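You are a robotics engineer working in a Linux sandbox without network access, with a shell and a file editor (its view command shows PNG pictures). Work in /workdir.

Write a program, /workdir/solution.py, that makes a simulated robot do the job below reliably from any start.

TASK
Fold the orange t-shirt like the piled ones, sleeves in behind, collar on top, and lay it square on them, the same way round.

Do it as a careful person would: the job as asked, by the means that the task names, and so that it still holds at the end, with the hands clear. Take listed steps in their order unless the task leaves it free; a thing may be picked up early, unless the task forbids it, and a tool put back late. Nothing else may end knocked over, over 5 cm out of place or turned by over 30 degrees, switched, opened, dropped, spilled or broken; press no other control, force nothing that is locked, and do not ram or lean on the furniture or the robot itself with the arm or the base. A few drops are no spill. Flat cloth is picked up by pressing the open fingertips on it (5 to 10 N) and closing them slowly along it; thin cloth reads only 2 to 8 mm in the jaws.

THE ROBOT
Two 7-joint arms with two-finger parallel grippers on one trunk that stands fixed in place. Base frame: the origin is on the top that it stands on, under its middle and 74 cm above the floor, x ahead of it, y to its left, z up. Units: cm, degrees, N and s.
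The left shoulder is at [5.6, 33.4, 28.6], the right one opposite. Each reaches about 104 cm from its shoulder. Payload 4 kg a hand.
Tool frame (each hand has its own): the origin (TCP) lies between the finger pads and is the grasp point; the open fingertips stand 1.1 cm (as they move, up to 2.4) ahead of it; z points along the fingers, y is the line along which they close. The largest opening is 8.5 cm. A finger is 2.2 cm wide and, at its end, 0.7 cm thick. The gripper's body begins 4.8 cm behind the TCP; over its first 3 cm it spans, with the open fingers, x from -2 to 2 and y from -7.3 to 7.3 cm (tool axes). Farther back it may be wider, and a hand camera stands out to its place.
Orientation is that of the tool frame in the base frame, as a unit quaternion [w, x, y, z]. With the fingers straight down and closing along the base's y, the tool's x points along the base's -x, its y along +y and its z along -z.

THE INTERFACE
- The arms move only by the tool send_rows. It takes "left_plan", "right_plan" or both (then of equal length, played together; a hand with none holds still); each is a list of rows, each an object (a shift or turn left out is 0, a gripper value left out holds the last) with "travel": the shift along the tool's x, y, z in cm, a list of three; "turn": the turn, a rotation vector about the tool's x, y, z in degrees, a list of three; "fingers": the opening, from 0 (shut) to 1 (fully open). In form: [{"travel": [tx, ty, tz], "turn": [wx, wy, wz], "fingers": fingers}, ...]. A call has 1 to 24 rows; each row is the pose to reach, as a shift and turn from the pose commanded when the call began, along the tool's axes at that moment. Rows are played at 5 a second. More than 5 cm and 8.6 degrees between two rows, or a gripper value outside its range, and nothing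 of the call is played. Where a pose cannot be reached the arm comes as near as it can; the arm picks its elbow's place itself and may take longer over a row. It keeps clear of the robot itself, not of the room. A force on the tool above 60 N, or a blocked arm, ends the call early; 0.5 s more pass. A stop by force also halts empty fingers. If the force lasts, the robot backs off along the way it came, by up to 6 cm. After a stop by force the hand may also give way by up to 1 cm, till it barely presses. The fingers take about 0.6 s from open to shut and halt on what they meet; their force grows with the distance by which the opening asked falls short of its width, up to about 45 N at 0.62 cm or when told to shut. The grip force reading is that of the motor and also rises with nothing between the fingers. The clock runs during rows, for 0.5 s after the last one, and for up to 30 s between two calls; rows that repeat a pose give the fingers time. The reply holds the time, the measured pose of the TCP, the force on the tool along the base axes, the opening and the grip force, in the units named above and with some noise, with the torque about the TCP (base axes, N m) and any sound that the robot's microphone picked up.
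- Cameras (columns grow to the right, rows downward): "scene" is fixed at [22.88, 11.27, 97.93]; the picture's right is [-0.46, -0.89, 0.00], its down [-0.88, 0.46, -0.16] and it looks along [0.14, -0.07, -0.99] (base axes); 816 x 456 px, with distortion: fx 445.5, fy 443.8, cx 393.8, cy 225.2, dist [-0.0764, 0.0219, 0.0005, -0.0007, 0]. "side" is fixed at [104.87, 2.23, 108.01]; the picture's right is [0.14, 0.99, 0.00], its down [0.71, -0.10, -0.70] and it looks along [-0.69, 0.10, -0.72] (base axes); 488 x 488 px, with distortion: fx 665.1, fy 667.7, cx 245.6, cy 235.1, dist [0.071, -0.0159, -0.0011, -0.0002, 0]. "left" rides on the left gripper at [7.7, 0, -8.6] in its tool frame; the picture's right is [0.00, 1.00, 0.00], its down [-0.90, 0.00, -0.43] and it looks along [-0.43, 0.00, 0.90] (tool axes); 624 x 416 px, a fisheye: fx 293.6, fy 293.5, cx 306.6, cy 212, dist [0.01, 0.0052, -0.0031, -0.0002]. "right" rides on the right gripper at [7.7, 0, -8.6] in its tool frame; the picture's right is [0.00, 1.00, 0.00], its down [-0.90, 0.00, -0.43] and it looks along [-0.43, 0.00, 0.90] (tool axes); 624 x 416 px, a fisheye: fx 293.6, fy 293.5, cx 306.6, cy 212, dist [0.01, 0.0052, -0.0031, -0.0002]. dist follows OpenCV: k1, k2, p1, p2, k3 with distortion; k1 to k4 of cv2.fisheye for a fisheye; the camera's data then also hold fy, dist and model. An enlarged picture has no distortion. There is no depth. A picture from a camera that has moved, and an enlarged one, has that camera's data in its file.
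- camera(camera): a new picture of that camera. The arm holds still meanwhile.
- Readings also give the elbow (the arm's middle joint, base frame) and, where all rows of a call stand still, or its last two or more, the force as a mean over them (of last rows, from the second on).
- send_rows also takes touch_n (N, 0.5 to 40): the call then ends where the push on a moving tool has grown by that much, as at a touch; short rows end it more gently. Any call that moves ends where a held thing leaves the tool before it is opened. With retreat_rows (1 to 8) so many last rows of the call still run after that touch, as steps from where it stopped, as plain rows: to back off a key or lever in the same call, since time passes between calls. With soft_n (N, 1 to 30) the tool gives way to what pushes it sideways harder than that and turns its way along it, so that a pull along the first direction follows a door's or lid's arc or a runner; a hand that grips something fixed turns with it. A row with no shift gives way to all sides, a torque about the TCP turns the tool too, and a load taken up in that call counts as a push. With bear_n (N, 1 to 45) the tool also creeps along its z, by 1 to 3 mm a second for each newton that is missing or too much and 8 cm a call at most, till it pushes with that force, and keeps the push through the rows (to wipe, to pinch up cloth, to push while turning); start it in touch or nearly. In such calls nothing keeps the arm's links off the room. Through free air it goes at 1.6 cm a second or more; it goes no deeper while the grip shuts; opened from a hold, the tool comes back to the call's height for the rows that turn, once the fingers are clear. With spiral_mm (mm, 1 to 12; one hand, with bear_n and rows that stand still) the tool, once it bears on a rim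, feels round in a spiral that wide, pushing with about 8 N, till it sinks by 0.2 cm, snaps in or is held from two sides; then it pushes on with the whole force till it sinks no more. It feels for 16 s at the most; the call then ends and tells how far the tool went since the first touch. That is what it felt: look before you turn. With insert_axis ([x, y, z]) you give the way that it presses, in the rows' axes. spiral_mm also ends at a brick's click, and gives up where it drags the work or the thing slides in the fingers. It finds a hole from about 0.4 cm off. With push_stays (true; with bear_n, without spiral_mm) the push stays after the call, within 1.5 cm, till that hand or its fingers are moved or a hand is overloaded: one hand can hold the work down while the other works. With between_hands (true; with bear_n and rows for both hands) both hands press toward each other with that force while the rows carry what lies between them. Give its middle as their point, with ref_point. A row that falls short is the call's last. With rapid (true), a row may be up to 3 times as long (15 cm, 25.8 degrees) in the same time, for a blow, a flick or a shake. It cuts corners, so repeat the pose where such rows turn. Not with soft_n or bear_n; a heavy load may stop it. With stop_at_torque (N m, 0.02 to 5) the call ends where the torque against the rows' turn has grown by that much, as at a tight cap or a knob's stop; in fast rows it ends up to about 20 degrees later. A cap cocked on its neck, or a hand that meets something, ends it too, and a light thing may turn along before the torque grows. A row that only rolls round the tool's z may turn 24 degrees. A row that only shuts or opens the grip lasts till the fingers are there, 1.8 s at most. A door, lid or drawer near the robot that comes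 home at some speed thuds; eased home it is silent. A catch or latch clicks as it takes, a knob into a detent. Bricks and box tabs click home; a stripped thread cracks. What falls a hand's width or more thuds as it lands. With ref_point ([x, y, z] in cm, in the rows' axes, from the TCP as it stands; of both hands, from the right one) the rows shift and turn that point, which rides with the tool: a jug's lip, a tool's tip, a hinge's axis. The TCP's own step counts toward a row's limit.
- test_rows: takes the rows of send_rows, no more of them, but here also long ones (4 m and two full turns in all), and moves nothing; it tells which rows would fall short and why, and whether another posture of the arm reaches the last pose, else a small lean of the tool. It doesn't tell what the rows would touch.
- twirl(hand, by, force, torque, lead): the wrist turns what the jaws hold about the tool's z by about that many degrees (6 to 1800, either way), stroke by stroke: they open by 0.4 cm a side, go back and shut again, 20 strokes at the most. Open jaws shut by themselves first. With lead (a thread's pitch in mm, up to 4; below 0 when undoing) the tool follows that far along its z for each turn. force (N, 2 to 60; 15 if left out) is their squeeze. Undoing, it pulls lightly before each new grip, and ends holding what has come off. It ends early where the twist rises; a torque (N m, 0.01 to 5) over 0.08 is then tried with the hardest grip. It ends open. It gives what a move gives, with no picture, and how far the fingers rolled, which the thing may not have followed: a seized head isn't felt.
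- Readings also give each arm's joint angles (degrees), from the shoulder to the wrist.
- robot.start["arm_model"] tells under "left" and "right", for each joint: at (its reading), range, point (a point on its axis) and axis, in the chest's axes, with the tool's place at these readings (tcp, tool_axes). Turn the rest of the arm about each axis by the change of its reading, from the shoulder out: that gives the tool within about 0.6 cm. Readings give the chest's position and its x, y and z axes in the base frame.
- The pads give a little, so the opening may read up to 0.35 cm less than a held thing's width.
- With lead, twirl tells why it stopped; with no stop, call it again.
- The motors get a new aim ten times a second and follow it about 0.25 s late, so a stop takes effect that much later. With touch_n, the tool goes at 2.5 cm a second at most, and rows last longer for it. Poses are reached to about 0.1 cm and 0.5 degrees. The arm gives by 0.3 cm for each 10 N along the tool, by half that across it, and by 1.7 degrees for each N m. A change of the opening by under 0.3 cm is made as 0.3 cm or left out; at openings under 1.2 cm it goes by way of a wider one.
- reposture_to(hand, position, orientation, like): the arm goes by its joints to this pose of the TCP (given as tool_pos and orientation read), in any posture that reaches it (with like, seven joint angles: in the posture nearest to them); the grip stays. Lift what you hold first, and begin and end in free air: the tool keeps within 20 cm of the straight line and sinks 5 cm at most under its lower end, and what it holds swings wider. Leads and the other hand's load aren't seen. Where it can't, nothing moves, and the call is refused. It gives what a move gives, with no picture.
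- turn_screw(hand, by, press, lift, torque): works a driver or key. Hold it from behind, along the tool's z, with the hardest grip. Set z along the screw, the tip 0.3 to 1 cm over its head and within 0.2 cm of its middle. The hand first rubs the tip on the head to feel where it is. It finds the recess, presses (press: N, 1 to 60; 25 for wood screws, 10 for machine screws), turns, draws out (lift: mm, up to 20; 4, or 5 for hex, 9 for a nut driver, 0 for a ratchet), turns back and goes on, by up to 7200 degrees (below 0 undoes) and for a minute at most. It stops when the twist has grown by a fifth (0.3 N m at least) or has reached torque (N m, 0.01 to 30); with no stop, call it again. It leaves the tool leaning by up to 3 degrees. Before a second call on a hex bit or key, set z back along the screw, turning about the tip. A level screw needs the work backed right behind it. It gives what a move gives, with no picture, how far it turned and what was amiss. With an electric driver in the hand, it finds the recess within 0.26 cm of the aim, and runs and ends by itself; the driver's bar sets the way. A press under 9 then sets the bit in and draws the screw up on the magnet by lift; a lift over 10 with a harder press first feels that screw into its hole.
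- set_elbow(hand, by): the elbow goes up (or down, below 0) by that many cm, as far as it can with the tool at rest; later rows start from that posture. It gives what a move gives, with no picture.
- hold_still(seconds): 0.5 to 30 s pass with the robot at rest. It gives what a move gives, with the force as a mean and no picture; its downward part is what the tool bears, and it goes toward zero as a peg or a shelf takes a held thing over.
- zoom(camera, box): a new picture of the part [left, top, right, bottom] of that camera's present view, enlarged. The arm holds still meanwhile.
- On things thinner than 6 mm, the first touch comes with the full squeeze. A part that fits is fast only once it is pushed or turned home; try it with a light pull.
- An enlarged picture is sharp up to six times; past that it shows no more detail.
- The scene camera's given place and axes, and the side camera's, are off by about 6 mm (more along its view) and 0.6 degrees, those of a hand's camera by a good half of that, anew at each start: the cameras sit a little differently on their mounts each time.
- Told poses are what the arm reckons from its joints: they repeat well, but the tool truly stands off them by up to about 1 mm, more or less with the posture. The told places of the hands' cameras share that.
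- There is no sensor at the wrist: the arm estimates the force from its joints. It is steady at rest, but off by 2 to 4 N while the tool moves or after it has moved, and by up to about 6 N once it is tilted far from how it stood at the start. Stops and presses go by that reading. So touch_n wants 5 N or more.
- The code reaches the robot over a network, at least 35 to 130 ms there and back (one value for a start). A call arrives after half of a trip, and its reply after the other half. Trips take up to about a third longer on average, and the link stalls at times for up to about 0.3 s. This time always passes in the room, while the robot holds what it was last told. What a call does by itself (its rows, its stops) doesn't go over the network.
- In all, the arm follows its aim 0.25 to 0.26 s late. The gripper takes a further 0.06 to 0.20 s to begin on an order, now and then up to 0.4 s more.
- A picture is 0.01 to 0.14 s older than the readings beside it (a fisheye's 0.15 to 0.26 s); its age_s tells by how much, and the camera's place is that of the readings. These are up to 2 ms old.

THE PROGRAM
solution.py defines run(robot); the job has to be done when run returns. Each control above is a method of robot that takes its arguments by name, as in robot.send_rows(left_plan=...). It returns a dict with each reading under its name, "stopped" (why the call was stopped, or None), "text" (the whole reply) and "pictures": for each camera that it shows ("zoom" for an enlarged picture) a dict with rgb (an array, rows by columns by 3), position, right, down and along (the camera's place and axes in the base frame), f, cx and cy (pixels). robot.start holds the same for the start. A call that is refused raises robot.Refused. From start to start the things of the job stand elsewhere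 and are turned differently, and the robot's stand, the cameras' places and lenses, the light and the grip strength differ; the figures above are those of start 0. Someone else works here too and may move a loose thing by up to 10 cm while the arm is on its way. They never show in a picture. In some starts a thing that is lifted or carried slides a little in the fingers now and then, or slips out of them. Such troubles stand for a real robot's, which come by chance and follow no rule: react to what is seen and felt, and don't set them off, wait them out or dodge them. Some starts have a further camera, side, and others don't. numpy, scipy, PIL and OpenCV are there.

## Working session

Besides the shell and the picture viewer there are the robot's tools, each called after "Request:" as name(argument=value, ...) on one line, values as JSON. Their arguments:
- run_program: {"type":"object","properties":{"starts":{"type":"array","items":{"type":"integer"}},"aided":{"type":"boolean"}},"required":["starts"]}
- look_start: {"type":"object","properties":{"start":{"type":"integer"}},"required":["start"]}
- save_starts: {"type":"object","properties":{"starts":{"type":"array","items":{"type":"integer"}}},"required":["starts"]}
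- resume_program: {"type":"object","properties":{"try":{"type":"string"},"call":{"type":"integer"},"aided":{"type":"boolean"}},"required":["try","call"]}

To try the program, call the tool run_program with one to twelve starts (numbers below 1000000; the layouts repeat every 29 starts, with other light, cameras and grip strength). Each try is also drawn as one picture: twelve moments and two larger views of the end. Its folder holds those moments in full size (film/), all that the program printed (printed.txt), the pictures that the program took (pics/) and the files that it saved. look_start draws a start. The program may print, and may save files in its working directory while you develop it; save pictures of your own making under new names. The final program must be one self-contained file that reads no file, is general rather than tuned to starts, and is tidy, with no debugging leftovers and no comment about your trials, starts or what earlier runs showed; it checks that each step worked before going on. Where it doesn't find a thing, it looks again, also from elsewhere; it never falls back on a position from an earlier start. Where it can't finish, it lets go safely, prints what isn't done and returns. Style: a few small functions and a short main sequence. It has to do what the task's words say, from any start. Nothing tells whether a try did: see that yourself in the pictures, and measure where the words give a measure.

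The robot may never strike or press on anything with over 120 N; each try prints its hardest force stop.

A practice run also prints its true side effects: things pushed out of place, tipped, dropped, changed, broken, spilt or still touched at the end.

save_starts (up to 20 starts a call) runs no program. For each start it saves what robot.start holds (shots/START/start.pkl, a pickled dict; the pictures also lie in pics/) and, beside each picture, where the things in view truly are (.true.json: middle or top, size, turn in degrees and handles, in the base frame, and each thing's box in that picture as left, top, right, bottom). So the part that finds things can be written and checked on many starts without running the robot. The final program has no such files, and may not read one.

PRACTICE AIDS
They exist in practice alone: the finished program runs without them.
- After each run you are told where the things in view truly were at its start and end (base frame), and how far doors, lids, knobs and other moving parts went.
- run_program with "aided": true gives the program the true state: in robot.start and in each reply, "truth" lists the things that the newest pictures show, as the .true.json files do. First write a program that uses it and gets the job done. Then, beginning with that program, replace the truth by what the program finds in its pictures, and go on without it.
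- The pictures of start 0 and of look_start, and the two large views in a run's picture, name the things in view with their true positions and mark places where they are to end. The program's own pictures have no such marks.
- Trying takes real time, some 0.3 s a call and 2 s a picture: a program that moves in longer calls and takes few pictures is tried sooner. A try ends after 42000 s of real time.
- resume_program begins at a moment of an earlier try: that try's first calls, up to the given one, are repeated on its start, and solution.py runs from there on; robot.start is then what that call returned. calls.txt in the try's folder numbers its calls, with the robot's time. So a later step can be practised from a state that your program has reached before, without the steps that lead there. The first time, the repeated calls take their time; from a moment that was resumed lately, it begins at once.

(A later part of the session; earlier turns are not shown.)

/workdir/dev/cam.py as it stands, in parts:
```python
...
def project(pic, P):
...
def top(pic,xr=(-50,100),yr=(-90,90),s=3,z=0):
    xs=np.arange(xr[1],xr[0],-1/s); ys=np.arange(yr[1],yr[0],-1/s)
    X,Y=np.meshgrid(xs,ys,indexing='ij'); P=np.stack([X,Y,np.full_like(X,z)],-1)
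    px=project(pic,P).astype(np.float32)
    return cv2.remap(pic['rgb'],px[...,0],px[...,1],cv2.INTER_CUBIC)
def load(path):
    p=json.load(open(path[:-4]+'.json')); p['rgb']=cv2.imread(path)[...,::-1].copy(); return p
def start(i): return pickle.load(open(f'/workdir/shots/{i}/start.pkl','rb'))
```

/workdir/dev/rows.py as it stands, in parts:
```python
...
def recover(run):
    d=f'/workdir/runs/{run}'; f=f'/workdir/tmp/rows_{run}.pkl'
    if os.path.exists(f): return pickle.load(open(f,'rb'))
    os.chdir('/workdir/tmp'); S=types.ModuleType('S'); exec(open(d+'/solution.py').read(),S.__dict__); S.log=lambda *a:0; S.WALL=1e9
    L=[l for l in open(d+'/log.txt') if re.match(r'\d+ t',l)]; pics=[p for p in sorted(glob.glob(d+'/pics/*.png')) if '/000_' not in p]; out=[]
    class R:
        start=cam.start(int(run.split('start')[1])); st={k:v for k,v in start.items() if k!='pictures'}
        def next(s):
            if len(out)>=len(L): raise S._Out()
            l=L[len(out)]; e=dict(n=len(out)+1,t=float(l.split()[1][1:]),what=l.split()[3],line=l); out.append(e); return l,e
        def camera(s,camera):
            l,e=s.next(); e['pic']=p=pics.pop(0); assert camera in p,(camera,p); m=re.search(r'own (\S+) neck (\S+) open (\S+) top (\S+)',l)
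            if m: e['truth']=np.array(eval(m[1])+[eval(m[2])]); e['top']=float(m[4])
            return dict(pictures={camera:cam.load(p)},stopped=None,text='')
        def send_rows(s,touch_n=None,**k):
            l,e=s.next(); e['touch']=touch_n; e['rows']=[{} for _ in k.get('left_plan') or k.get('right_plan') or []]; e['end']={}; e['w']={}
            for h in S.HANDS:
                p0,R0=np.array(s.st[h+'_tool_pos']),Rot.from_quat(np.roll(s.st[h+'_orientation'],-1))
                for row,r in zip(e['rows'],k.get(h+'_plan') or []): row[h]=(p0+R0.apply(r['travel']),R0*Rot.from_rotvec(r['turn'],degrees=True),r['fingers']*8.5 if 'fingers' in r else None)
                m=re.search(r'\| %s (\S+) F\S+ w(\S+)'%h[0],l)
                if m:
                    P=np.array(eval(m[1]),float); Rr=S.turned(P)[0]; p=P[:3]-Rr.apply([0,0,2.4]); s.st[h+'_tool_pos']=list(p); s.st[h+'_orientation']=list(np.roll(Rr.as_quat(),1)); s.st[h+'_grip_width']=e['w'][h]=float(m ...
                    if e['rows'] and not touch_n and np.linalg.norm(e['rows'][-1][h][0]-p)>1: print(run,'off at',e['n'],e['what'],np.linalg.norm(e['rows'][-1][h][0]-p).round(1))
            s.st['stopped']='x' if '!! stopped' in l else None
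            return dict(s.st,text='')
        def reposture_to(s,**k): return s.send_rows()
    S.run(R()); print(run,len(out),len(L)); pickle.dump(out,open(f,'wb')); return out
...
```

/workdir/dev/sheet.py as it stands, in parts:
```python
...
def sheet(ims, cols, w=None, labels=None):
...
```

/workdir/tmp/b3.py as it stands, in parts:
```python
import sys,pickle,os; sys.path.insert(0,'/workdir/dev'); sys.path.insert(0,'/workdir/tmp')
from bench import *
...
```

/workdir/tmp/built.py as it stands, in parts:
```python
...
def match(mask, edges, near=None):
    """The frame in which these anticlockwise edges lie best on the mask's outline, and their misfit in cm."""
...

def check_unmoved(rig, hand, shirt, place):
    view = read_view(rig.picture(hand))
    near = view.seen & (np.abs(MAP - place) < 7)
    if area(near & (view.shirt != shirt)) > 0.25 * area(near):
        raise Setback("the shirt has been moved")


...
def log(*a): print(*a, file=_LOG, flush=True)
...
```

View /workdir/tmp/a.png

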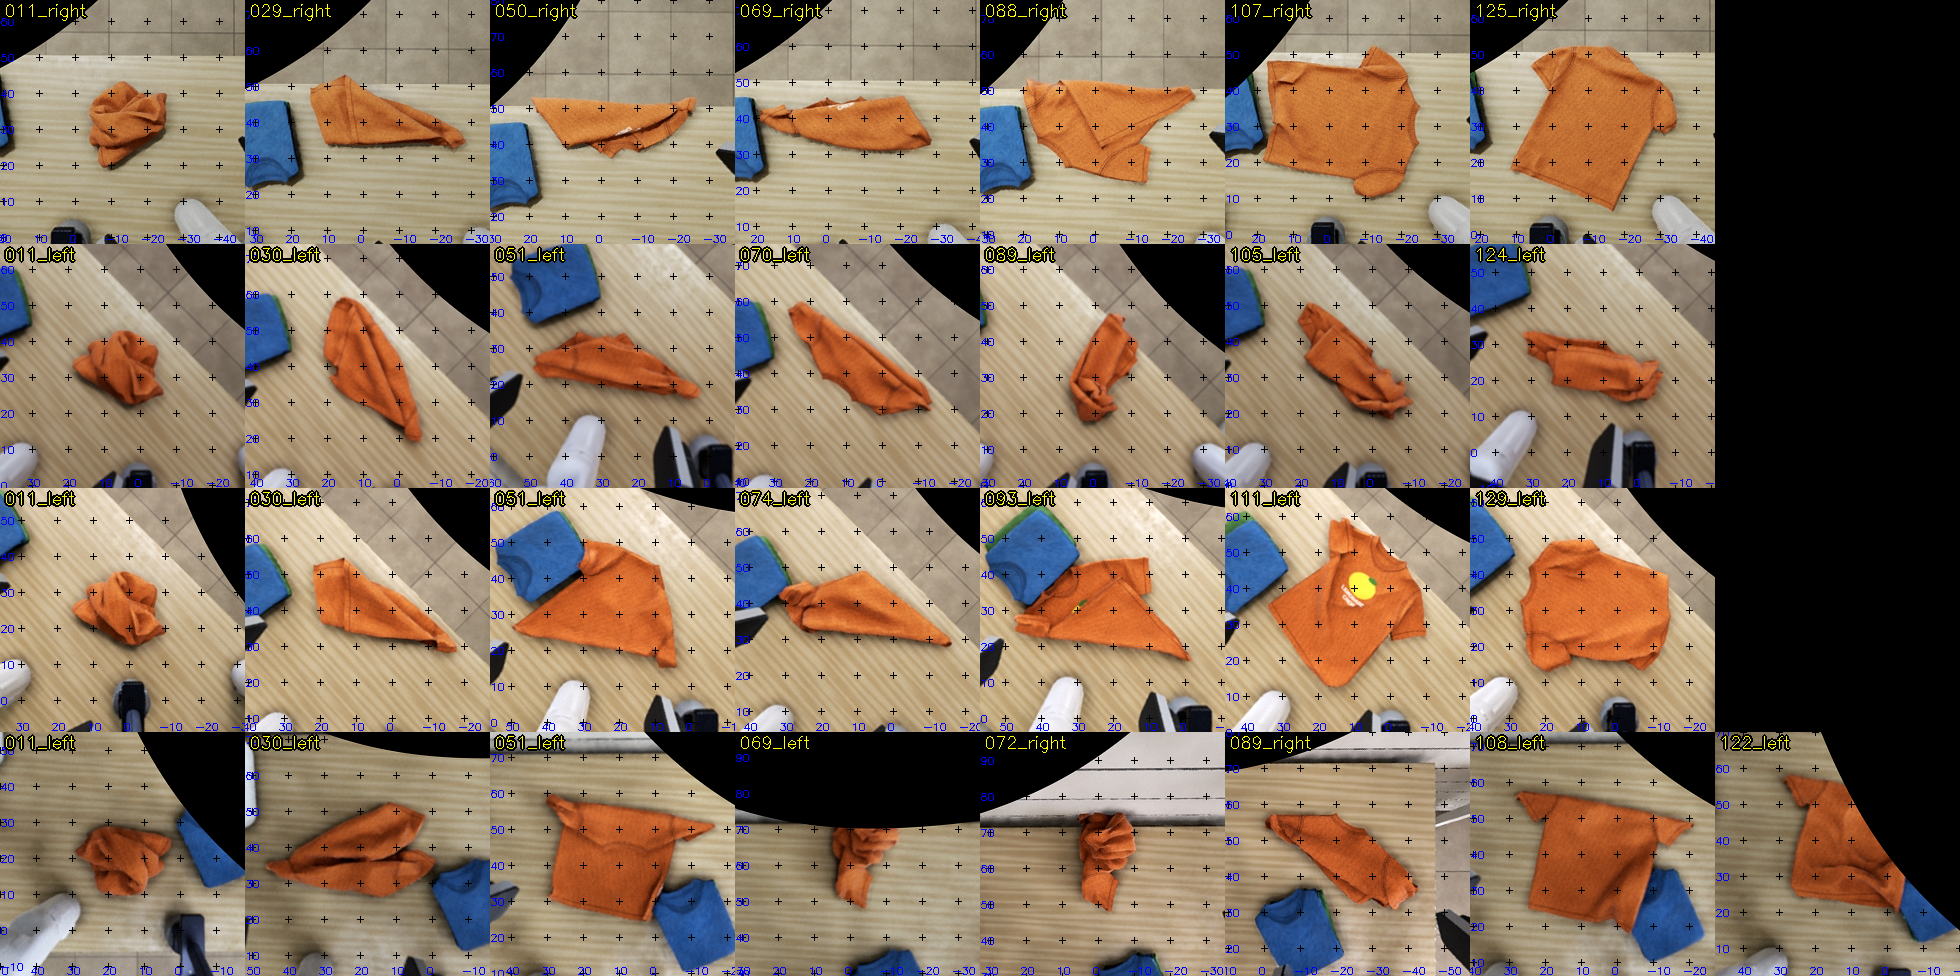

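```bash
cd /workdir; cat > tmp/z.py <<'E'
import sys,glob,re,json; sys.path.insert(0,'/workdir/dev')
from cam import *; from sheet import sheet
ims=[];labs=[]
for run in sorted(glob.glob('/workdir/runs/01[23]_*')):
    L=[l for l in open(run+'/log.txt')]; pics=sorted(glob.glob(run+'/pics/*.png')); 
    cams=[l for l in L if re.match(r'\d+ t',l) and re.search(r' (left|right|scene|side)( TRUTH|\s*$)',l)]
    pics=[p for p in pics if not p.split('/')[-1].startswith('000')]
    if len(cams)!=len(pics): print(run,len(cams),len(pics)); continue
    for l,f in zip(cams,pics):
        if 'open_out/look' in l and 'TRUTH' in l:
            m=re.search(r'own (\S+) neck (\S+)',l); T=np.array(eval(m.group(1))+[eval(m.group(2))],float); z=T[:,0]+1j*T[:,1]; p=load(f)
            a=top(p,(-10,90),(-80,80),2,.5).astype(float)+6; r,c=np.nonzero((np.log(a[...,0]/a[...,1])>0.45)&(a[...,0]>60)); w=90-r/2+1j*(80-c/2); o=np.median(w.real)+1j*np.median(w.imag); w=w[abs(w-o)<35]; o=w.mean()
            d=np.sqrt(((w-o)**2).mean()); d/=abs(d); d*=np.sign((((w-o)/d).real**3).mean()); S=7
            G=o+d*(np.arange(32,-24,-1/S)[:,None]+1j*np.arange(14,-14,-1/S)); px=project(p,np.dstack([G.real,G.imag,0*G.real+.8])).astype(np.float32)
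            im=cv2.remap(p['rgb'],px[...,0],px[...,1],cv2.INTER_CUBIC)[...,::-1].copy()
            for q,n,h in zip((z-o)/d,('H2','H1','S2','S1','N'),T[:,2]):
                u=(int((14-q.imag)*S),int((32-q.real)*S)); cv2.circle(im,u,2,(255,0,0),-1); cv2.putText(im,n+' %.1f'%h,(u[0]+3,u[1]+4),0,.38,(255,255,255),1)
            ims.append(im); labs.append(run[-10:].replace('start','')+' '+f.split('/')[-1][:3])
cv2.imwrite('/workdir/tmp/a.png',sheet(ims,8,None,labs))
E
python3 tmp/z.py; grep -c . runs/012_start5/log.txt; sed -n 20,24p runs/012_start5/log.txt | cut -c1-200
```

```text
/workdir/runs/012_start10 0 1
/workdir/runs/012_start12 0 1
/workdir/runs/012_start20 0 1
/workdir/runs/012_start24 0 1
/workdir/runs/012_start5 0 1
/workdir/runs/012_start9 0 1
20
KeyError: 'time_s'
```

View /workdir/tmp/a.png

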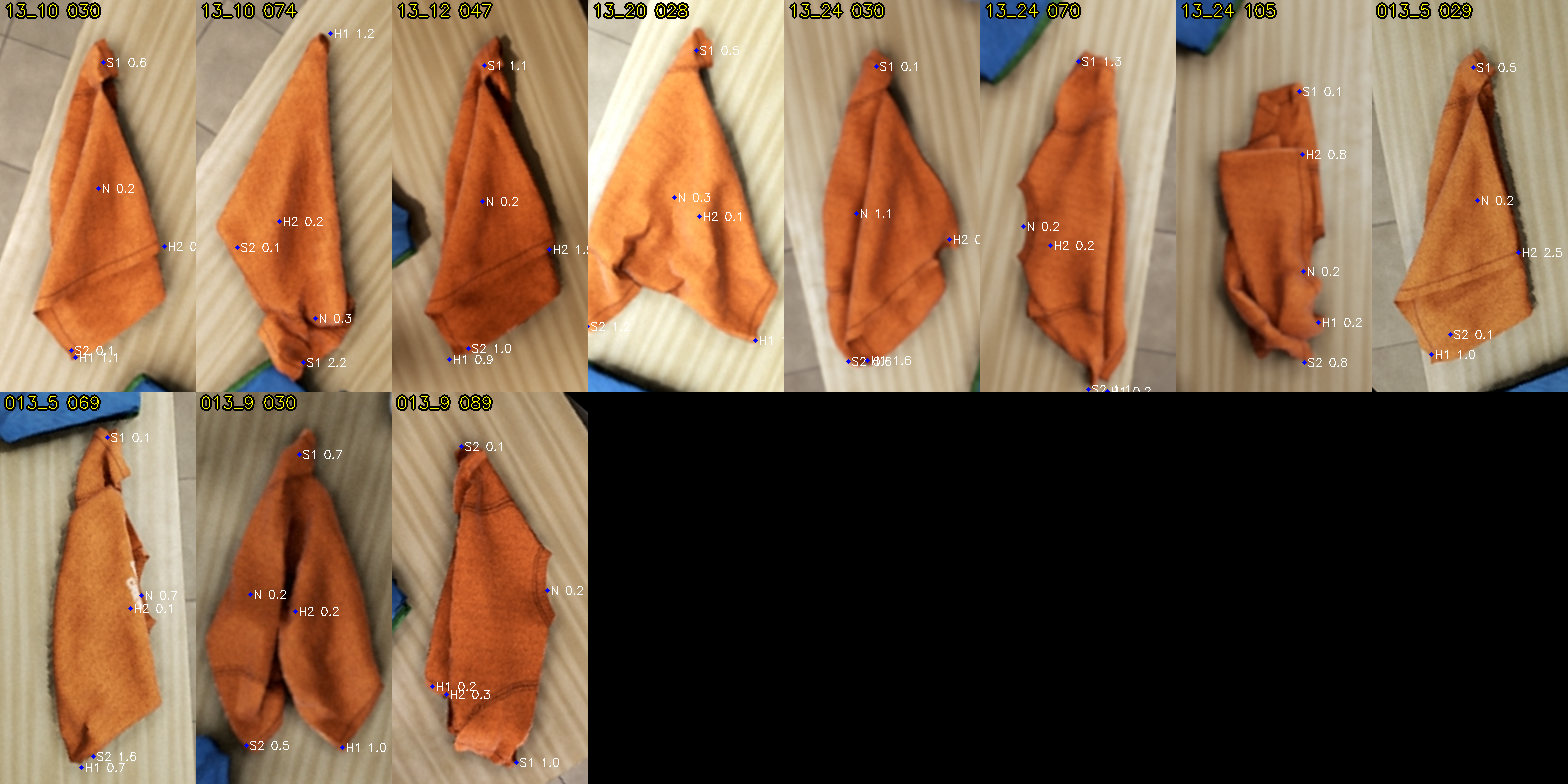

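```bash
cd /workdir; cat > tmp/z.py <<'E'
import sys,glob,re,numpy as np
for run in sorted(glob.glob('/workdir/runs/013_*')):
    L=[l for l in open(run+'/log.txt') if re.match(r'\d+ t',l)]; k=0
    def pose(l):
        return {h:np.array(eval(p)) for h,p in re.findall(r'\| ([lr]) (\[[^]]*\])',l)}
    def truth(l):
        m=re.search(r'own (\S+) neck (\S+)',l); return np.array(eval(m.group(1))+[eval(m.group(2))],float)
    for i,l in enumerate(L):
        if 'draw_out/pinch/press' in l and 'stopped in' not in l:
            (h,p0),=pose(l).items(); T0=truth([m for m in L[:i] if 'TRUTH' in m][-1]); C=[j for j in range(i,min(i+8,len(L))) if 'draw_out/carry' in L[j] and '|' in L[j]]
            if len(C)<2: continue
            ph,pe=pose(L[C[-2]])[h],pose(L[C[-1]])[h]; T=[truth(m) for m in L[C[-2]:C[-1]] if 'TRUTH' in m]
            if not T: continue
            d=complex(*(pe-ph)[:2]); d/=abs(d); q=(T[-1][:,0]+1j*T[-1][:,1]-complex(*ph[:2]))/d
            c=complex(*p0[:2])-complex(*T0[:,:2].mean(0)); rot=ph[3]-p0[3]
            w=lambda a:(a+180)%360-180
            print(run[-7:],l.split()[0],'w',re.search(r' w([\d.]+) ff',l).group(1),'corner dir vs lay %4.0f'%w(np.degrees(np.angle(c/d))+rot),'yaw-lay %4.0f'%w(ph[3]-np.degrees(np.angle(d))),'rot %4.0f'%rot,' '.join('%s(%.0f,%.0f,%.0f)'%(n,a.real,a.imag,z) for n,a,z in zip(('Hn','Hf','S2','S1','N'),q,T[-1][:,2])))
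E
python3 tmp/z.py
```

```text
start10 13 w 0.72 corner dir vs lay  -46 yaw-lay  160 rot  127 Hn(-4,-7,20) Hf(-4,4,4) S2(-2,5,3) S1(-1,0,44) N(3,1,24)
start10 49 w 0.2 corner dir vs lay    1 yaw-lay  -20 rot -215 Hn(7,2,15) Hf(2,-1,45) S2(0,3,10) S1(-1,-17,1) N(5,-5,2)
start10 113 w 0.43 corner dir vs lay  -40 yaw-lay  160 rot  159 Hn(1,-2,6) Hf(-2,11,2) S2(5,-3,16) S1(-0,-2,27) N(3,0,42)
start12 13 w 0.41 corner dir vs lay  -33 yaw-lay  -21 rot   86 Hn(-5,-8,19) Hf(-5,4,2) S2(-3,5,2) S1(-2,1,44) N(3,5,23)
start12 28 w 0.48 corner dir vs lay  -14 yaw-lay  -20 rot   -4 Hn(-6,-7,19) Hf(-6,6,2) S2(-5,4,1) S1(-2,1,44) N(1,-0,22)
start20 13 w 0.43 corner dir vs lay  -41 yaw-lay  160 rot  125 Hn(2,-5,20) Hf(-10,0,5) S2(-7,5,4) S1(-1,0,44) N(0,3,25)
start24 13 w 0.68 corner dir vs lay  -27 yaw-lay  160 rot  121 Hn(1,-7,20) Hf(-8,-1,4) S2(-7,4,3) S1(-2,1,45) N(1,4,24)
start24 45 w 0.48 corner dir vs lay    7 yaw-lay  -20 rot -205 Hn(3,-2,15) Hf(1,1,44) S2(1,-0,46) S1(-4,-7,5) N(0,-6,24)
start24 76 w 0.84 corner dir vs lay  -33 yaw-lay  161 rot   48 Hn(-7,4,21) Hf(-0,7,41) S2(2,5,44) S1(-5,1,10) N(-1,5,34)
start24 107 w 0.4 corner dir vs lay   -6 yaw-lay  -19 rot -203 Hn(-5,-4,14) Hf(1,-1,0) S2(2,1,0) S1(-0,0,45) N(-8,-3,22)
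_start5 13 w 0.64 corner dir vs lay  -35 yaw-lay  160 rot   85 Hn(-9,-8,19) Hf(-2,1,4) S2(1,4,3) S1(-2,1,44) N(3,4,23)
_start5 44 w 0.64 corner dir vs lay  -15 yaw-lay  160 rot  174 Hn(6,6,20) Hf(2,1,44) S2(-1,0,46) S1(-5,1,2) N(1,6,23)
_start9 13 w 0.6 corner dir vs lay  -20 yaw-lay  -20 rot  164 Hn(4,-3,19) Hf(-7,-0,3) S2(-6,4,3) S1(-2,1,45) N(1,7,25)
_start9 61 w 0.4 corner dir vs lay   -4 yaw-lay  -35 rot -138 Hn(7,4,0) Hf(-6,9,14) S2(3,1,45) S1(-10,-1,2) N(2,-3,24)
```

```bash
cd /workdir; cat > tmp/z.py <<'E'
import sys,glob,re,json; sys.path.insert(0,'/workdir/dev')
from cam import *; from sheet import sheet
ims=[];labs=[]
for s,k in ((5,0),(5,1),(20,1),(24,1),(12,0),(12,1)):
    run='/workdir/runs/013_start%d'%s
    L=[l for l in open(run+'/log.txt')]; pics=[p for p in sorted(glob.glob(run+'/pics/*.png')) if not p.split('/')[-1].startswith('000')]
    cams=[l for l in L if re.match(r'\d+ t',l) and re.search(r' (left|right|scene|side)( TRUTH|\s*$)',l)]
    j=[i for i,l in enumerate(cams) if 'check_unm' in l][0]-1+k; l,f=cams[j],pics[j]
    m=re.search(r'own (\S+) neck (\S+)',l); T=np.array(eval(m.group(1))+[eval(m.group(2))],float); z=T[:,0]+1j*T[:,1]; p=load(f)
    d=z[3]-z[:2].mean(); d/=abs(d); S=16; o=z[3]
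    G=o+d*(np.arange(7,-24,-1/S)[:,None]+1j*np.arange(15,-15,-1/S)); px=project(p,np.dstack([G.real,G.imag,0*G.real+.8])).astype(np.float32)
    im=cv2.remap(p['rgb'],px[...,0],px[...,1],cv2.INTER_CUBIC)[...,::-1].copy()
    for q,n,h in zip((z-o)/d,('Hn','Hf','S2','S1','N'),T[:,2]):
        u=(int((15-q.imag)*S),int((7-q.real)*S)); cv2.circle(im,u,2,(255,0,0),-1); cv2.putText(im,n+' %.1f'%h,(u[0]+3,u[1]+4),0,.45,(255,255,255),1)
    ims.append(im); labs.append('%d %s'%(s,f.split('/')[-1][:3]))
cv2.imwrite('/workdir/tmp/a.png',sheet(ims,3,None,labs))
E
python3 tmp/z.py
```

```text
(no output)
```

View /workdir/tmp/a.png

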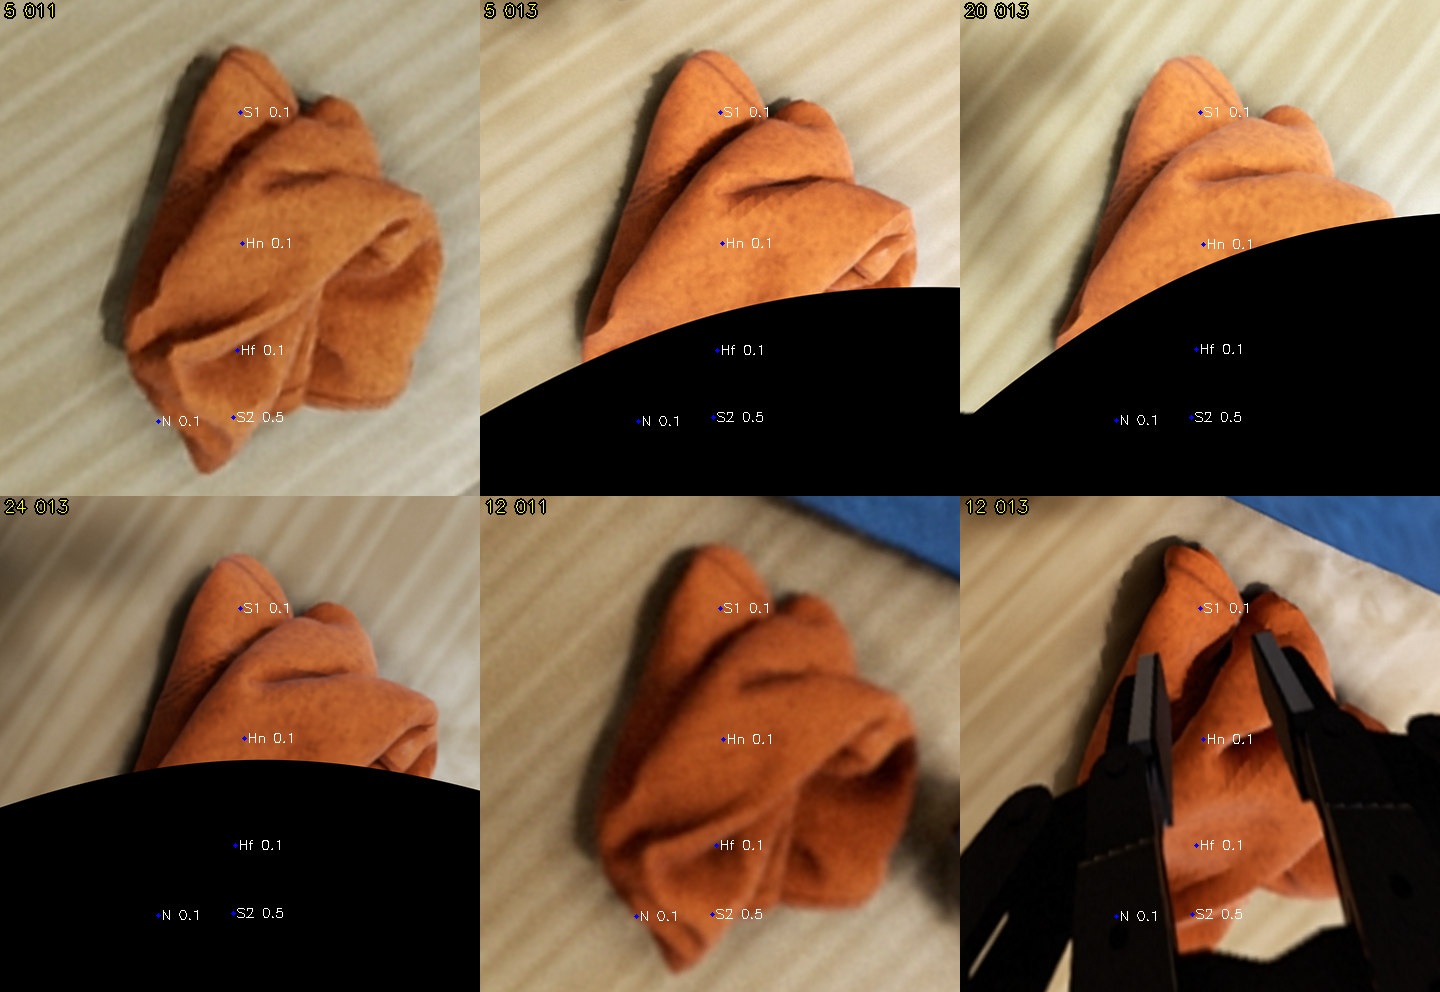

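```bash
cd /workdir; cat > tmp/z.py <<'E'
import sys,glob,re,json; sys.path.insert(0,'/workdir/dev')
from cam import *; from sheet import sheet
ims=[];labs=[]
for s,ns in ((5,(88,107,125,127,129,130)),(10,(51,93,111,129)),(12,(68,87,89,92,93)),(9,(51,108)),(20,(50,70))):
    run='/workdir/runs/013_start%d'%s
    L=[l for l in open(run+'/log.txt')]; pics=[p for p in sorted(glob.glob(run+'/pics/*.png')) if not p.split('/')[-1].startswith('000')]
    cams=[l for l in L if re.match(r'\d+ t',l) and re.search(r' (left|right|scene|side)( TRUTH|\s*$)',l)]
    for l,f in zip(cams,pics):
        if int(f.split('/')[-1][:3]) not in ns or 'TRUTH' not in l: continue
        m=re.search(r'own (\S+) neck (\S+)',l); T=np.array(eval(m.group(1))+[eval(m.group(2))],float); z=T[:,0]+1j*T[:,1]; p=load(f)
        d=z[3]-z.mean(); d/=abs(d); S=12; o=z[3]
        G=o+d*(np.arange(9,-13,-1/S)[:,None]+1j*np.arange(11,-11,-1/S)); px=project(p,np.dstack([G.real,G.imag,0*G.real+.8])).astype(np.float32)
        im=cv2.remap(p['rgb'],px[...,0],px[...,1],cv2.INTER_CUBIC)[...,::-1].copy(); cv2.circle(im,(11*S,9*S),2,(255,0,0),-1)
        if im.mean()>40: ims.append(im); labs.append('%d %s z%.1f'%(s,f.split('/')[-1][:3],T[3,2]))
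cv2.imwrite('/workdir/tmp/a.png',sheet(ims,6,None,labs))
E
python3 tmp/z.py
```

```text
(no output)
```

View /workdir/tmp/a.png

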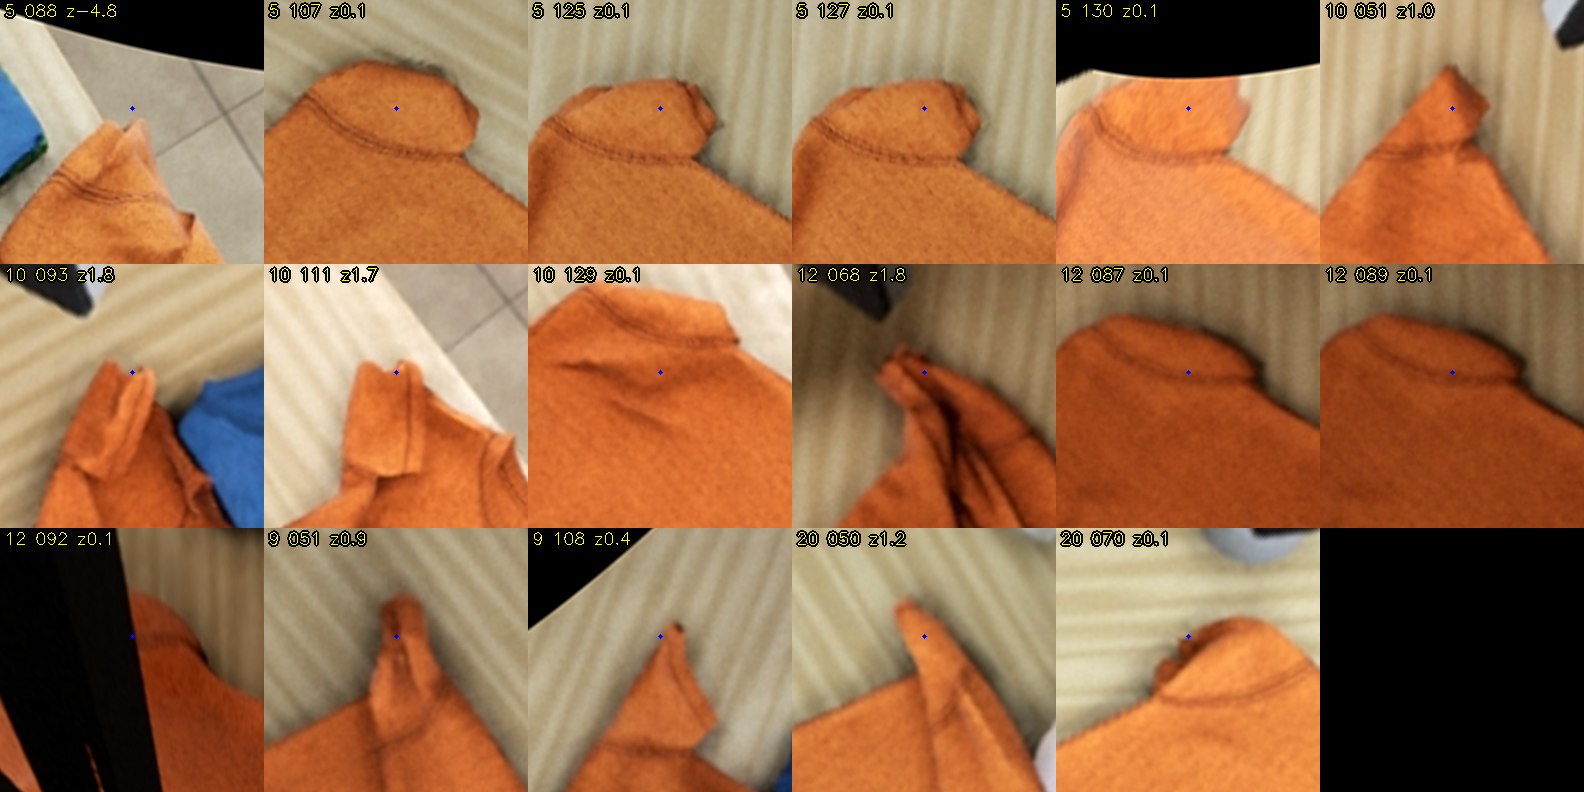

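```bash
cd /workdir; for s in 12 9 10; do echo == $s; grep -E "look_at/travel|settle|!! " runs/013_start$s/log.txt | grep -v "force on the tool changed" | sed -E 's/ F\[[^]]*\] w[0-9.]+ ff[0-9]+//g; s/ w[0-9]+ / /; s/\.[0-9]//g; s/lay_flat.|look_for_|.travel//g' | grep -E "look_at|short|reach|stopp" | cut -c1-260 | head -16; done; python3 -c "
import pickle;s=pickle.load(open('shots/0/start.pkl','rb'));print([j['range'] for j in s['arm_model']['left']['joints']] if 'joints' in s['arm_model']['left'] else s['arm_model']['left'])"
```

```text
== 12
5 t17 pile/look_at  | l [32,37,44,10,0,0] q[-1,-5,8,83,1,103,-1] | r [20,-20,46,38,3,3] q[19,-19,-10,88,-4,106,9] !! None ["left joints allow a turn about the tool's z of: [180, -170]", "right joints allow a turn about the tool's z of: [230, -230]"]
7 t21 shirt/look_at  | l [16,11,46,-64,3,-8] q[28,-18,-20,87,-9,100,15] | r [32,-37,44,-9,-0,0] q[0,-5,10,83,1,103,-0] !! None ["left joints allow a turn about the tool's z of: [180, -230]", "right joints allow a turn about the tool's z of: [170, -180]"]
17 t41 draw_out/carry  | l [32,37,44,9,9,0] q[4,-13,11,90,1,94,-2] | r [56,-2,3,50,3,4] q[175,-80,92,82,83,85,-27] !! None ['right hand out of reach, approached as far as the arm can: row 17 (row 17: joint 1 at its end (1 is at the shoulder); short by 0 cm and
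18 t42 put_down/glide  | r [56,-2,4,49,3,3] q[176,-79,92,81,82,86,-27] !! None ['right hand out of reach, approached as far as the arm can: row 1 (row 1: joint 1 at its end (1 is at the shoulder); short by 3 cm and 1 degrees)', "right joints allow a turn about
19 t45 put_down/let_go/glide  | r [56,-2,9,49,3,3] q[175,-76,88,79,80,90,-26] !! None ['right hand out of reach, approached as far as the arm can: row 5 (row 5: joint 1 at its end (1 is at the shoulder); short by 3 cm and 0 degrees)', "right joints allow a tur
20 t49 shirt/look_at  | l [16,11,45,-64,4,-8] q[31,-18,-18,88,-8,100,13] | r [32,-37,44,-10,-0,0] q[92,-29,56,83,25,111,-40] !! None ["left joints allow a turn about the tool's z of: [230, -230]", "right joints allow a turn about the tool's z of: [170, -220]"]
22 t53 shirt/look_at  | l [38,26,46,-10,11,-2] q[15,-6,4,81,0,93,-0] | r [32,-37,44,-9,-0,-0] q[92,-28,57,84,25,111,-39] !! None ["left joints allow a turn about the tool's z of: [180, -180]", "right joints allow a turn about the tool's z of: [170, -220]"]
36 t81 shirt/look_at  | l [32,37,44,10,-0,-0] q[7,-6,14,83,1,103,-2] | r [45,-20,46,17,11,3] q[35,6,21,69,-3,93,3] !! None ["left joints allow a turn about the tool's z of: [180, -170]", "right joints allow a turn about the tool's z of: [180, -170]"]
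53 t117 shirt/look_at  | l [30,15,46,-34,9,-6] q[6,-10,-21,83,-5,94,6] | r [32,-37,43,-10,0,0] q[40,-8,41,84,5,103,-8] !! None ["left joints allow a turn about the tool's z of: [170, -230]", "right joints allow a turn about the tool's z of: [170, -220]"]
69 t152 shirt/look_at  | l [33,15,45,-32,9,-6] q[-56,-18,-56,80,-22,99,27] | r [32,-37,44,-9,-0,0] q[72,-17,58,83,15,105,-21] !! None ["left joints allow a turn about the tool's z of: [170, -230]", "right joints allow a turn about the tool's z of: [170, -220]"
71 t155 shirt/look_at  | l [34,15,46,-31,10,-6] q[-58,-17,-58,80,-21,98,26] | r [32,-37,44,-10,0,-0] q[72,-18,56,84,15,105,-22] !! None ["left joints allow a turn about the tool's z of: [170, -230]", "right joints allow a turn about the tool's z of: [170, -220
84 t183 shirt/look_at  | l [34,15,46,-31,10,-6] q[-75,-28,-55,80,-34,106,41] | r [32,-37,44,-10,0,0] q[68,-16,56,84,13,105,-20] !! None ["left joints allow a turn about the tool's z of: [160, -230]", "right joints allow a turn about the tool's z of: [170, -220
86 t186 shirt/look_at  | l [33,15,46,-32,10,-6] q[-74,-28,-54,80,-34,106,42] | r [32,-37,44,-10,-0,-0] q[68,-15,56,84,13,105,-19] !! None ["left joints allow a turn about the tool's z of: [160, -230]", "right joints allow a turn about the tool's z of: [170, -2
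99 t211 shirt/look_at  | l [33,15,46,-32,10,-6] q[-61,-20,-58,80,-24,100,29] | r [32,-37,44,-9,0,-0] q[54,-12,49,84,9,103,-13] !! None ["left joints allow a turn about the tool's z of: [170, -230]", "right joints allow a turn about the tool's z of: [170, -220]
101 t212 shirt/look_at  | l [33,14,46,-34,9,-6] q[-61,-19,-61,79,-24,99,28] | r [32,-37,44,-10,-0,-0] q[54,-11,50,83,9,104,-12] !! None ["left joints allow a turn about the tool's z of: [170, -230]", "right joints allow a turn about the tool's z of: [170, -220
114 t241 shirt/look_at  | l [26,19,45,-32,8,-5] q[-52,-28,-36,87,-25,108,42] | r [32,-37,44,-10,-0,-0] q[92,-28,56,84,25,111,-40] !! None ["left joints allow a turn about the tool's z of: [170, -230]", "right joints allow a turn about the tool's z of: [170, -2
== 9
5 t18 pile/look_at  | l [32,37,44,10,0,0] q[2,-6,10,83,1,102,-1] | r [21,-15,45,49,6,6] q[23,-18,-14,88,-6,100,11] !! None ["left joints allow a turn about the tool's z of: [180, -170]", "right joints allow a turn about the tool's z of: [230, -230]"]
7 t22 shirt/look_at  | l [16,19,46,-51,2,-2] q[24,-20,-13,88,-6,108,13] | r [32,-37,44,-10,0,-0] q[2,-6,10,83,1,103,-1] !! None ["left joints allow a turn about the tool's z of: [230, -230]", "right joints allow a turn about the tool's z of: [170, -180]"]
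22 t53 shirt/look_at  | l [33,26,46,-13,11,-2] q[-29,-14,-27,85,-10,96,14] | r [32,-37,44,-10,-0,0] q[2,-5,11,83,1,103,-1] !! None ["left joints allow a turn about the tool's z of: [170, -230]", "right joints allow a turn about the tool's z of: [170, -180]"]
39 t95 shirt/look_at  | l [35,10,46,-37,9,-7] q[-21,3,-62,74,3,93,-2] | r [32,-37,44,-10,0,-0] q[1,-5,10,83,1,102,-2] !! None ["left joints allow a turn about the tool's z of: [220, -170]", "right joints allow a turn about the tool's z of: [170, -180]"]
51 t128 shirt/look_at  | l [16,19,45,-51,2,-3] q[-2,-24,-23,89,168,-109,-153] | r [32,-37,43,-9,-0,0] q[-0,-5,9,82,1,103,-0] !! None ["left joints allow a turn about the tool's z of: [340, -50]", "right joints allow a turn about the tool's z of: [170, -180]"]
53 t132 shirt/look_at  | l [38,26,45,-11,11,-2] q[-72,-14,-59,80,163,-97,-159] | r [32,-37,44,-9,0,0] q[-2,-5,7,83,0,102,-0] !! None ["left joints allow a turn about the tool's z of: [350, -50]", "right joints allow a turn about the tool's z of: [170, -180]"]
55 t135 shirt/look_at  | l [32,37,44,10,0,0] q[-105,-19,-61,81,163,-107,-151] | r [54,-6,45,28,10,5] q[25,28,-11,38,6,102,-3] !! None ["left joints allow a turn about the tool's z of: [340, -40]", "right joints allow a turn about the tool's z of: [180, -190]"]
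70 t176 shirt/look_at  | l [32,37,44,10,-0,-0] q[-107,-20,-62,81,162,-108,-150] | r [40,-21,46,18,11,4] q[-6,-1,-24,76,-1,93,1] !! None ["left joints allow a turn about the tool's z of: [340, -40]", "right joints allow a turn about the tool's z of: [170, -170]
87 t211 shirt/look_at  | l [35,10,46,-37,9,-7] q[-79,-26,-69,74,146,-104,-144] | r [32,-37,43,-10,0,0] q[-99,-16,-61,82,-15,106,25] !! None ["left joints allow a turn about the tool's z of: [340, -40]", "right joints allow a turn about the tool's z of: [220, -
96 t230 spread/carry  | l [32,21,11,52,-9,-13] q[-122,-48,-92,124,127,-83,-175] | r [26,-4,14,52,-1,-2] q[-78,-39,-102,111,-40,69,44] !! None ['left hand out of reach, approached as far as the arm can: row 3 (row 3: the arm would meet the other arm; short by 0
97 t232 put_down/glide  | l [31,25,13,52,-7,-10] q[-120,-45,-86,124,132,-81,-174] | r [26,-3,14,52,-2,-2] q[-78,-39,-102,110,-40,69,44] !! None ['right hand out of reach, approached as far as the arm can: row 1 (row 1: the arm would meet the other arm; short b
98 t234 put_down/let_go/glide  | l [31,25,16,52,-7,-10] q[-118,-45,-81,122,134,-86,-175] | r [26,-3,19,52,-1,-2] q[-77,-31,-104,106,-31,72,35] !! None ['left hand out of reach, approached as far as the arm can: row 4 (row 4: the arm would meet the other arm; s
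99 t238 shirt/look_at  | l [17,19,46,-51,1,-2] q[-40,-32,-30,88,159,-118,-125] | r [32,-37,44,-9,0,0] q[-73,-7,-52,81,-6,103,10] !! None ["left joints allow a turn about the tool's z of: [340, -50]", "right joints allow a turn about the tool's z of: [220, -170
101 t241 shirt/look_at  | l [33,16,46,-32,10,-6] q[-65,-23,-55,81,152,-102,-145] | r [32,-37,44,-10,0,-0] q[-75,-8,-53,81,-6,103,11] !! None ["left joints allow a turn about the tool's z of: [350, -50]", "right joints allow a turn about the tool's z of: [220, 
110 t259 spread/carry  | l [33,23,15,57,-11,-19] q[-131,-47,-91,117,130,-94,-176] | r [30,-2,17,56,-0,-1] q[-83,-36,-105,104,-36,70,46] !! None ['left hand out of reach, approached as far as the arm can: row 4 (row 4: the arm would meet the other arm; short by
111 t261 put_down/glide  | l [34,27,16,57,-7,-12] q[-128,-46,-85,116,133,-91,-176] | r [30,-2,17,56,-0,-1] q[-83,-36,-105,104,-36,71,45] !! None ['right hand out of reach, approached as far as the arm can: row 1 (row 1: the arm would meet the other arm; short 
== 10
5 t18 pile/look_at  | l [40,42,46,15,11,2] q[-4,-2,10,78,0,93,-1] | r [32,-37,44,-10,0,0] q[-0,-5,9,83,1,103,-1] !! None ["left joints allow a turn about the tool's z of: [170, -170]", "right joints allow a turn about the tool's z of: [170, -180]"]
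7 t21 shirt/look_at  | l [21,7,45,-59,6,-10] q[27,-10,-24,83,-5,94,7] | r [32,-37,44,-9,-0,0] q[-0,-5,8,82,1,103,-1] !! None ["left joints allow a turn about the tool's z of: [170, -230]", "right joints allow a turn about the tool's z of: [170, -180]"]
22 t52 shirt/look_at  | l [33,7,46,-43,8,-8] q[17,1,-27,74,1,93,-0] | r [32,-37,44,-10,0,-0] q[-0,-5,8,83,1,102,-1] !! None ["left joints allow a turn about the tool's z of: [170, -170]", "right joints allow a turn about the tool's z of: [170, -180]"]
39 t87 shirt/look_at  | l [30,24,46,-19,11,-3] q[-22,-17,-24,87,-10,97,16] | r [32,-37,44,-10,0,-0] q[7,-6,14,83,1,103,-2] !! None ["left joints allow a turn about the tool's z of: [180, -230]", "right joints allow a turn about the tool's z of: [170, -180]"]
41 t90 shirt/look_at  | l [27,24,45,-21,8,-3] q[-21,-19,-22,88,-10,101,18] | r [32,-37,44,-9,0,-0] q[7,-6,14,83,2,103,-2] !! None ["left joints allow a turn about the tool's z of: [180, -230]", "right joints allow a turn about the tool's z of: [170, -180]"]
43 t92 shirt/look_at  | l [27,24,46,-21,8,-3] q[-21,-19,-22,87,-10,101,18] | r [32,-37,44,-10,0,-0] q[7,-6,14,83,2,102,-2] !! None ["left joints allow a turn about the tool's z of: [180, -230]", "right joints allow a turn about the tool's z of: [170, -180]"]
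58 t133 shirt/look_at  | l [33,7,46,-43,8,-8] q[24,1,-19,74,0,93,0] | r [32,-37,44,-10,0,0] q[6,-6,14,83,1,102,-2] !! None ["left joints allow a turn about the tool's z of: [170, -170]", "right joints allow a turn about the tool's z of: [170, -180]"]
75 t169 shirt/look_at  | l [30,24,46,-19,11,-4] q[-29,-18,-27,87,-13,98,19] | r [32,-37,44,-10,0,0] q[13,-6,20,83,2,103,-3] !! None ["left joints allow a turn about the tool's z of: [180, -230]", "right joints allow a turn about the tool's z of: [170, -180]"]
91 t202 shirt/look_at  | l [32,14,46,-34,9,-6] q[-19,-8,-42,80,-8,94,10] | r [32,-37,44,-10,-0,0] q[11,-6,18,83,2,103,-3] !! None ["left joints allow a turn about the tool's z of: [170, -230]", "right joints allow a turn about the tool's z of: [170, -180]"]
107 t236 shirt/look_at  | l [26,12,45,-45,8,-8] q[-35,-21,-46,84,-22,100,30] | r [32,-37,43,-9,-0,0] q[4,-5,12,82,1,103,-1] !! None ["left joints allow a turn about the tool's z of: [170, -230]", "right joints allow a turn about the tool's z of: [170, -180]"]
{'at': [-43.37, 26.88, -71.52, 91.12, 25.76, 80.58, 149.47], 'range': [[-175.0, 175.0], [-126.0, 126.0], [-175.0, 175.0], [2.0, 145.0], [-175.0, 175.0], [-117.0, 117.0], [-175.0, 175.0]], 'point': [[6.0, 33.0, -12.83], [5.63, 33.39, 0.0], [12.11, 40.39, 18.77], [18.77, 46.4, 37.81], [36.24, 35.44, 34.73], [45.24, 30.11, 33.02], [45.27, 30.07, 16.28]], 'axis': [[0.0, 0.0, -1.0], [-0.6867, 0.727, 0.0], [0.3287, 0.3105, 0.8919], [0.3972, 0.8113, -0.4289], [0.8502, -0.5013, -0.1608], [0.5079, 0.8614, 0.0], [0.0024, -0.0014, -1.0]], 'slides': [False, False, False, False, False, False, False], 'tcp': [45.3, 30.05, 2.07], 'tool_axes': [[-1.0, -0.0002, -0.0024], [-0.0002, 1.0, -0.0014], [0.0024, -0.0014, -1.0]]}
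```

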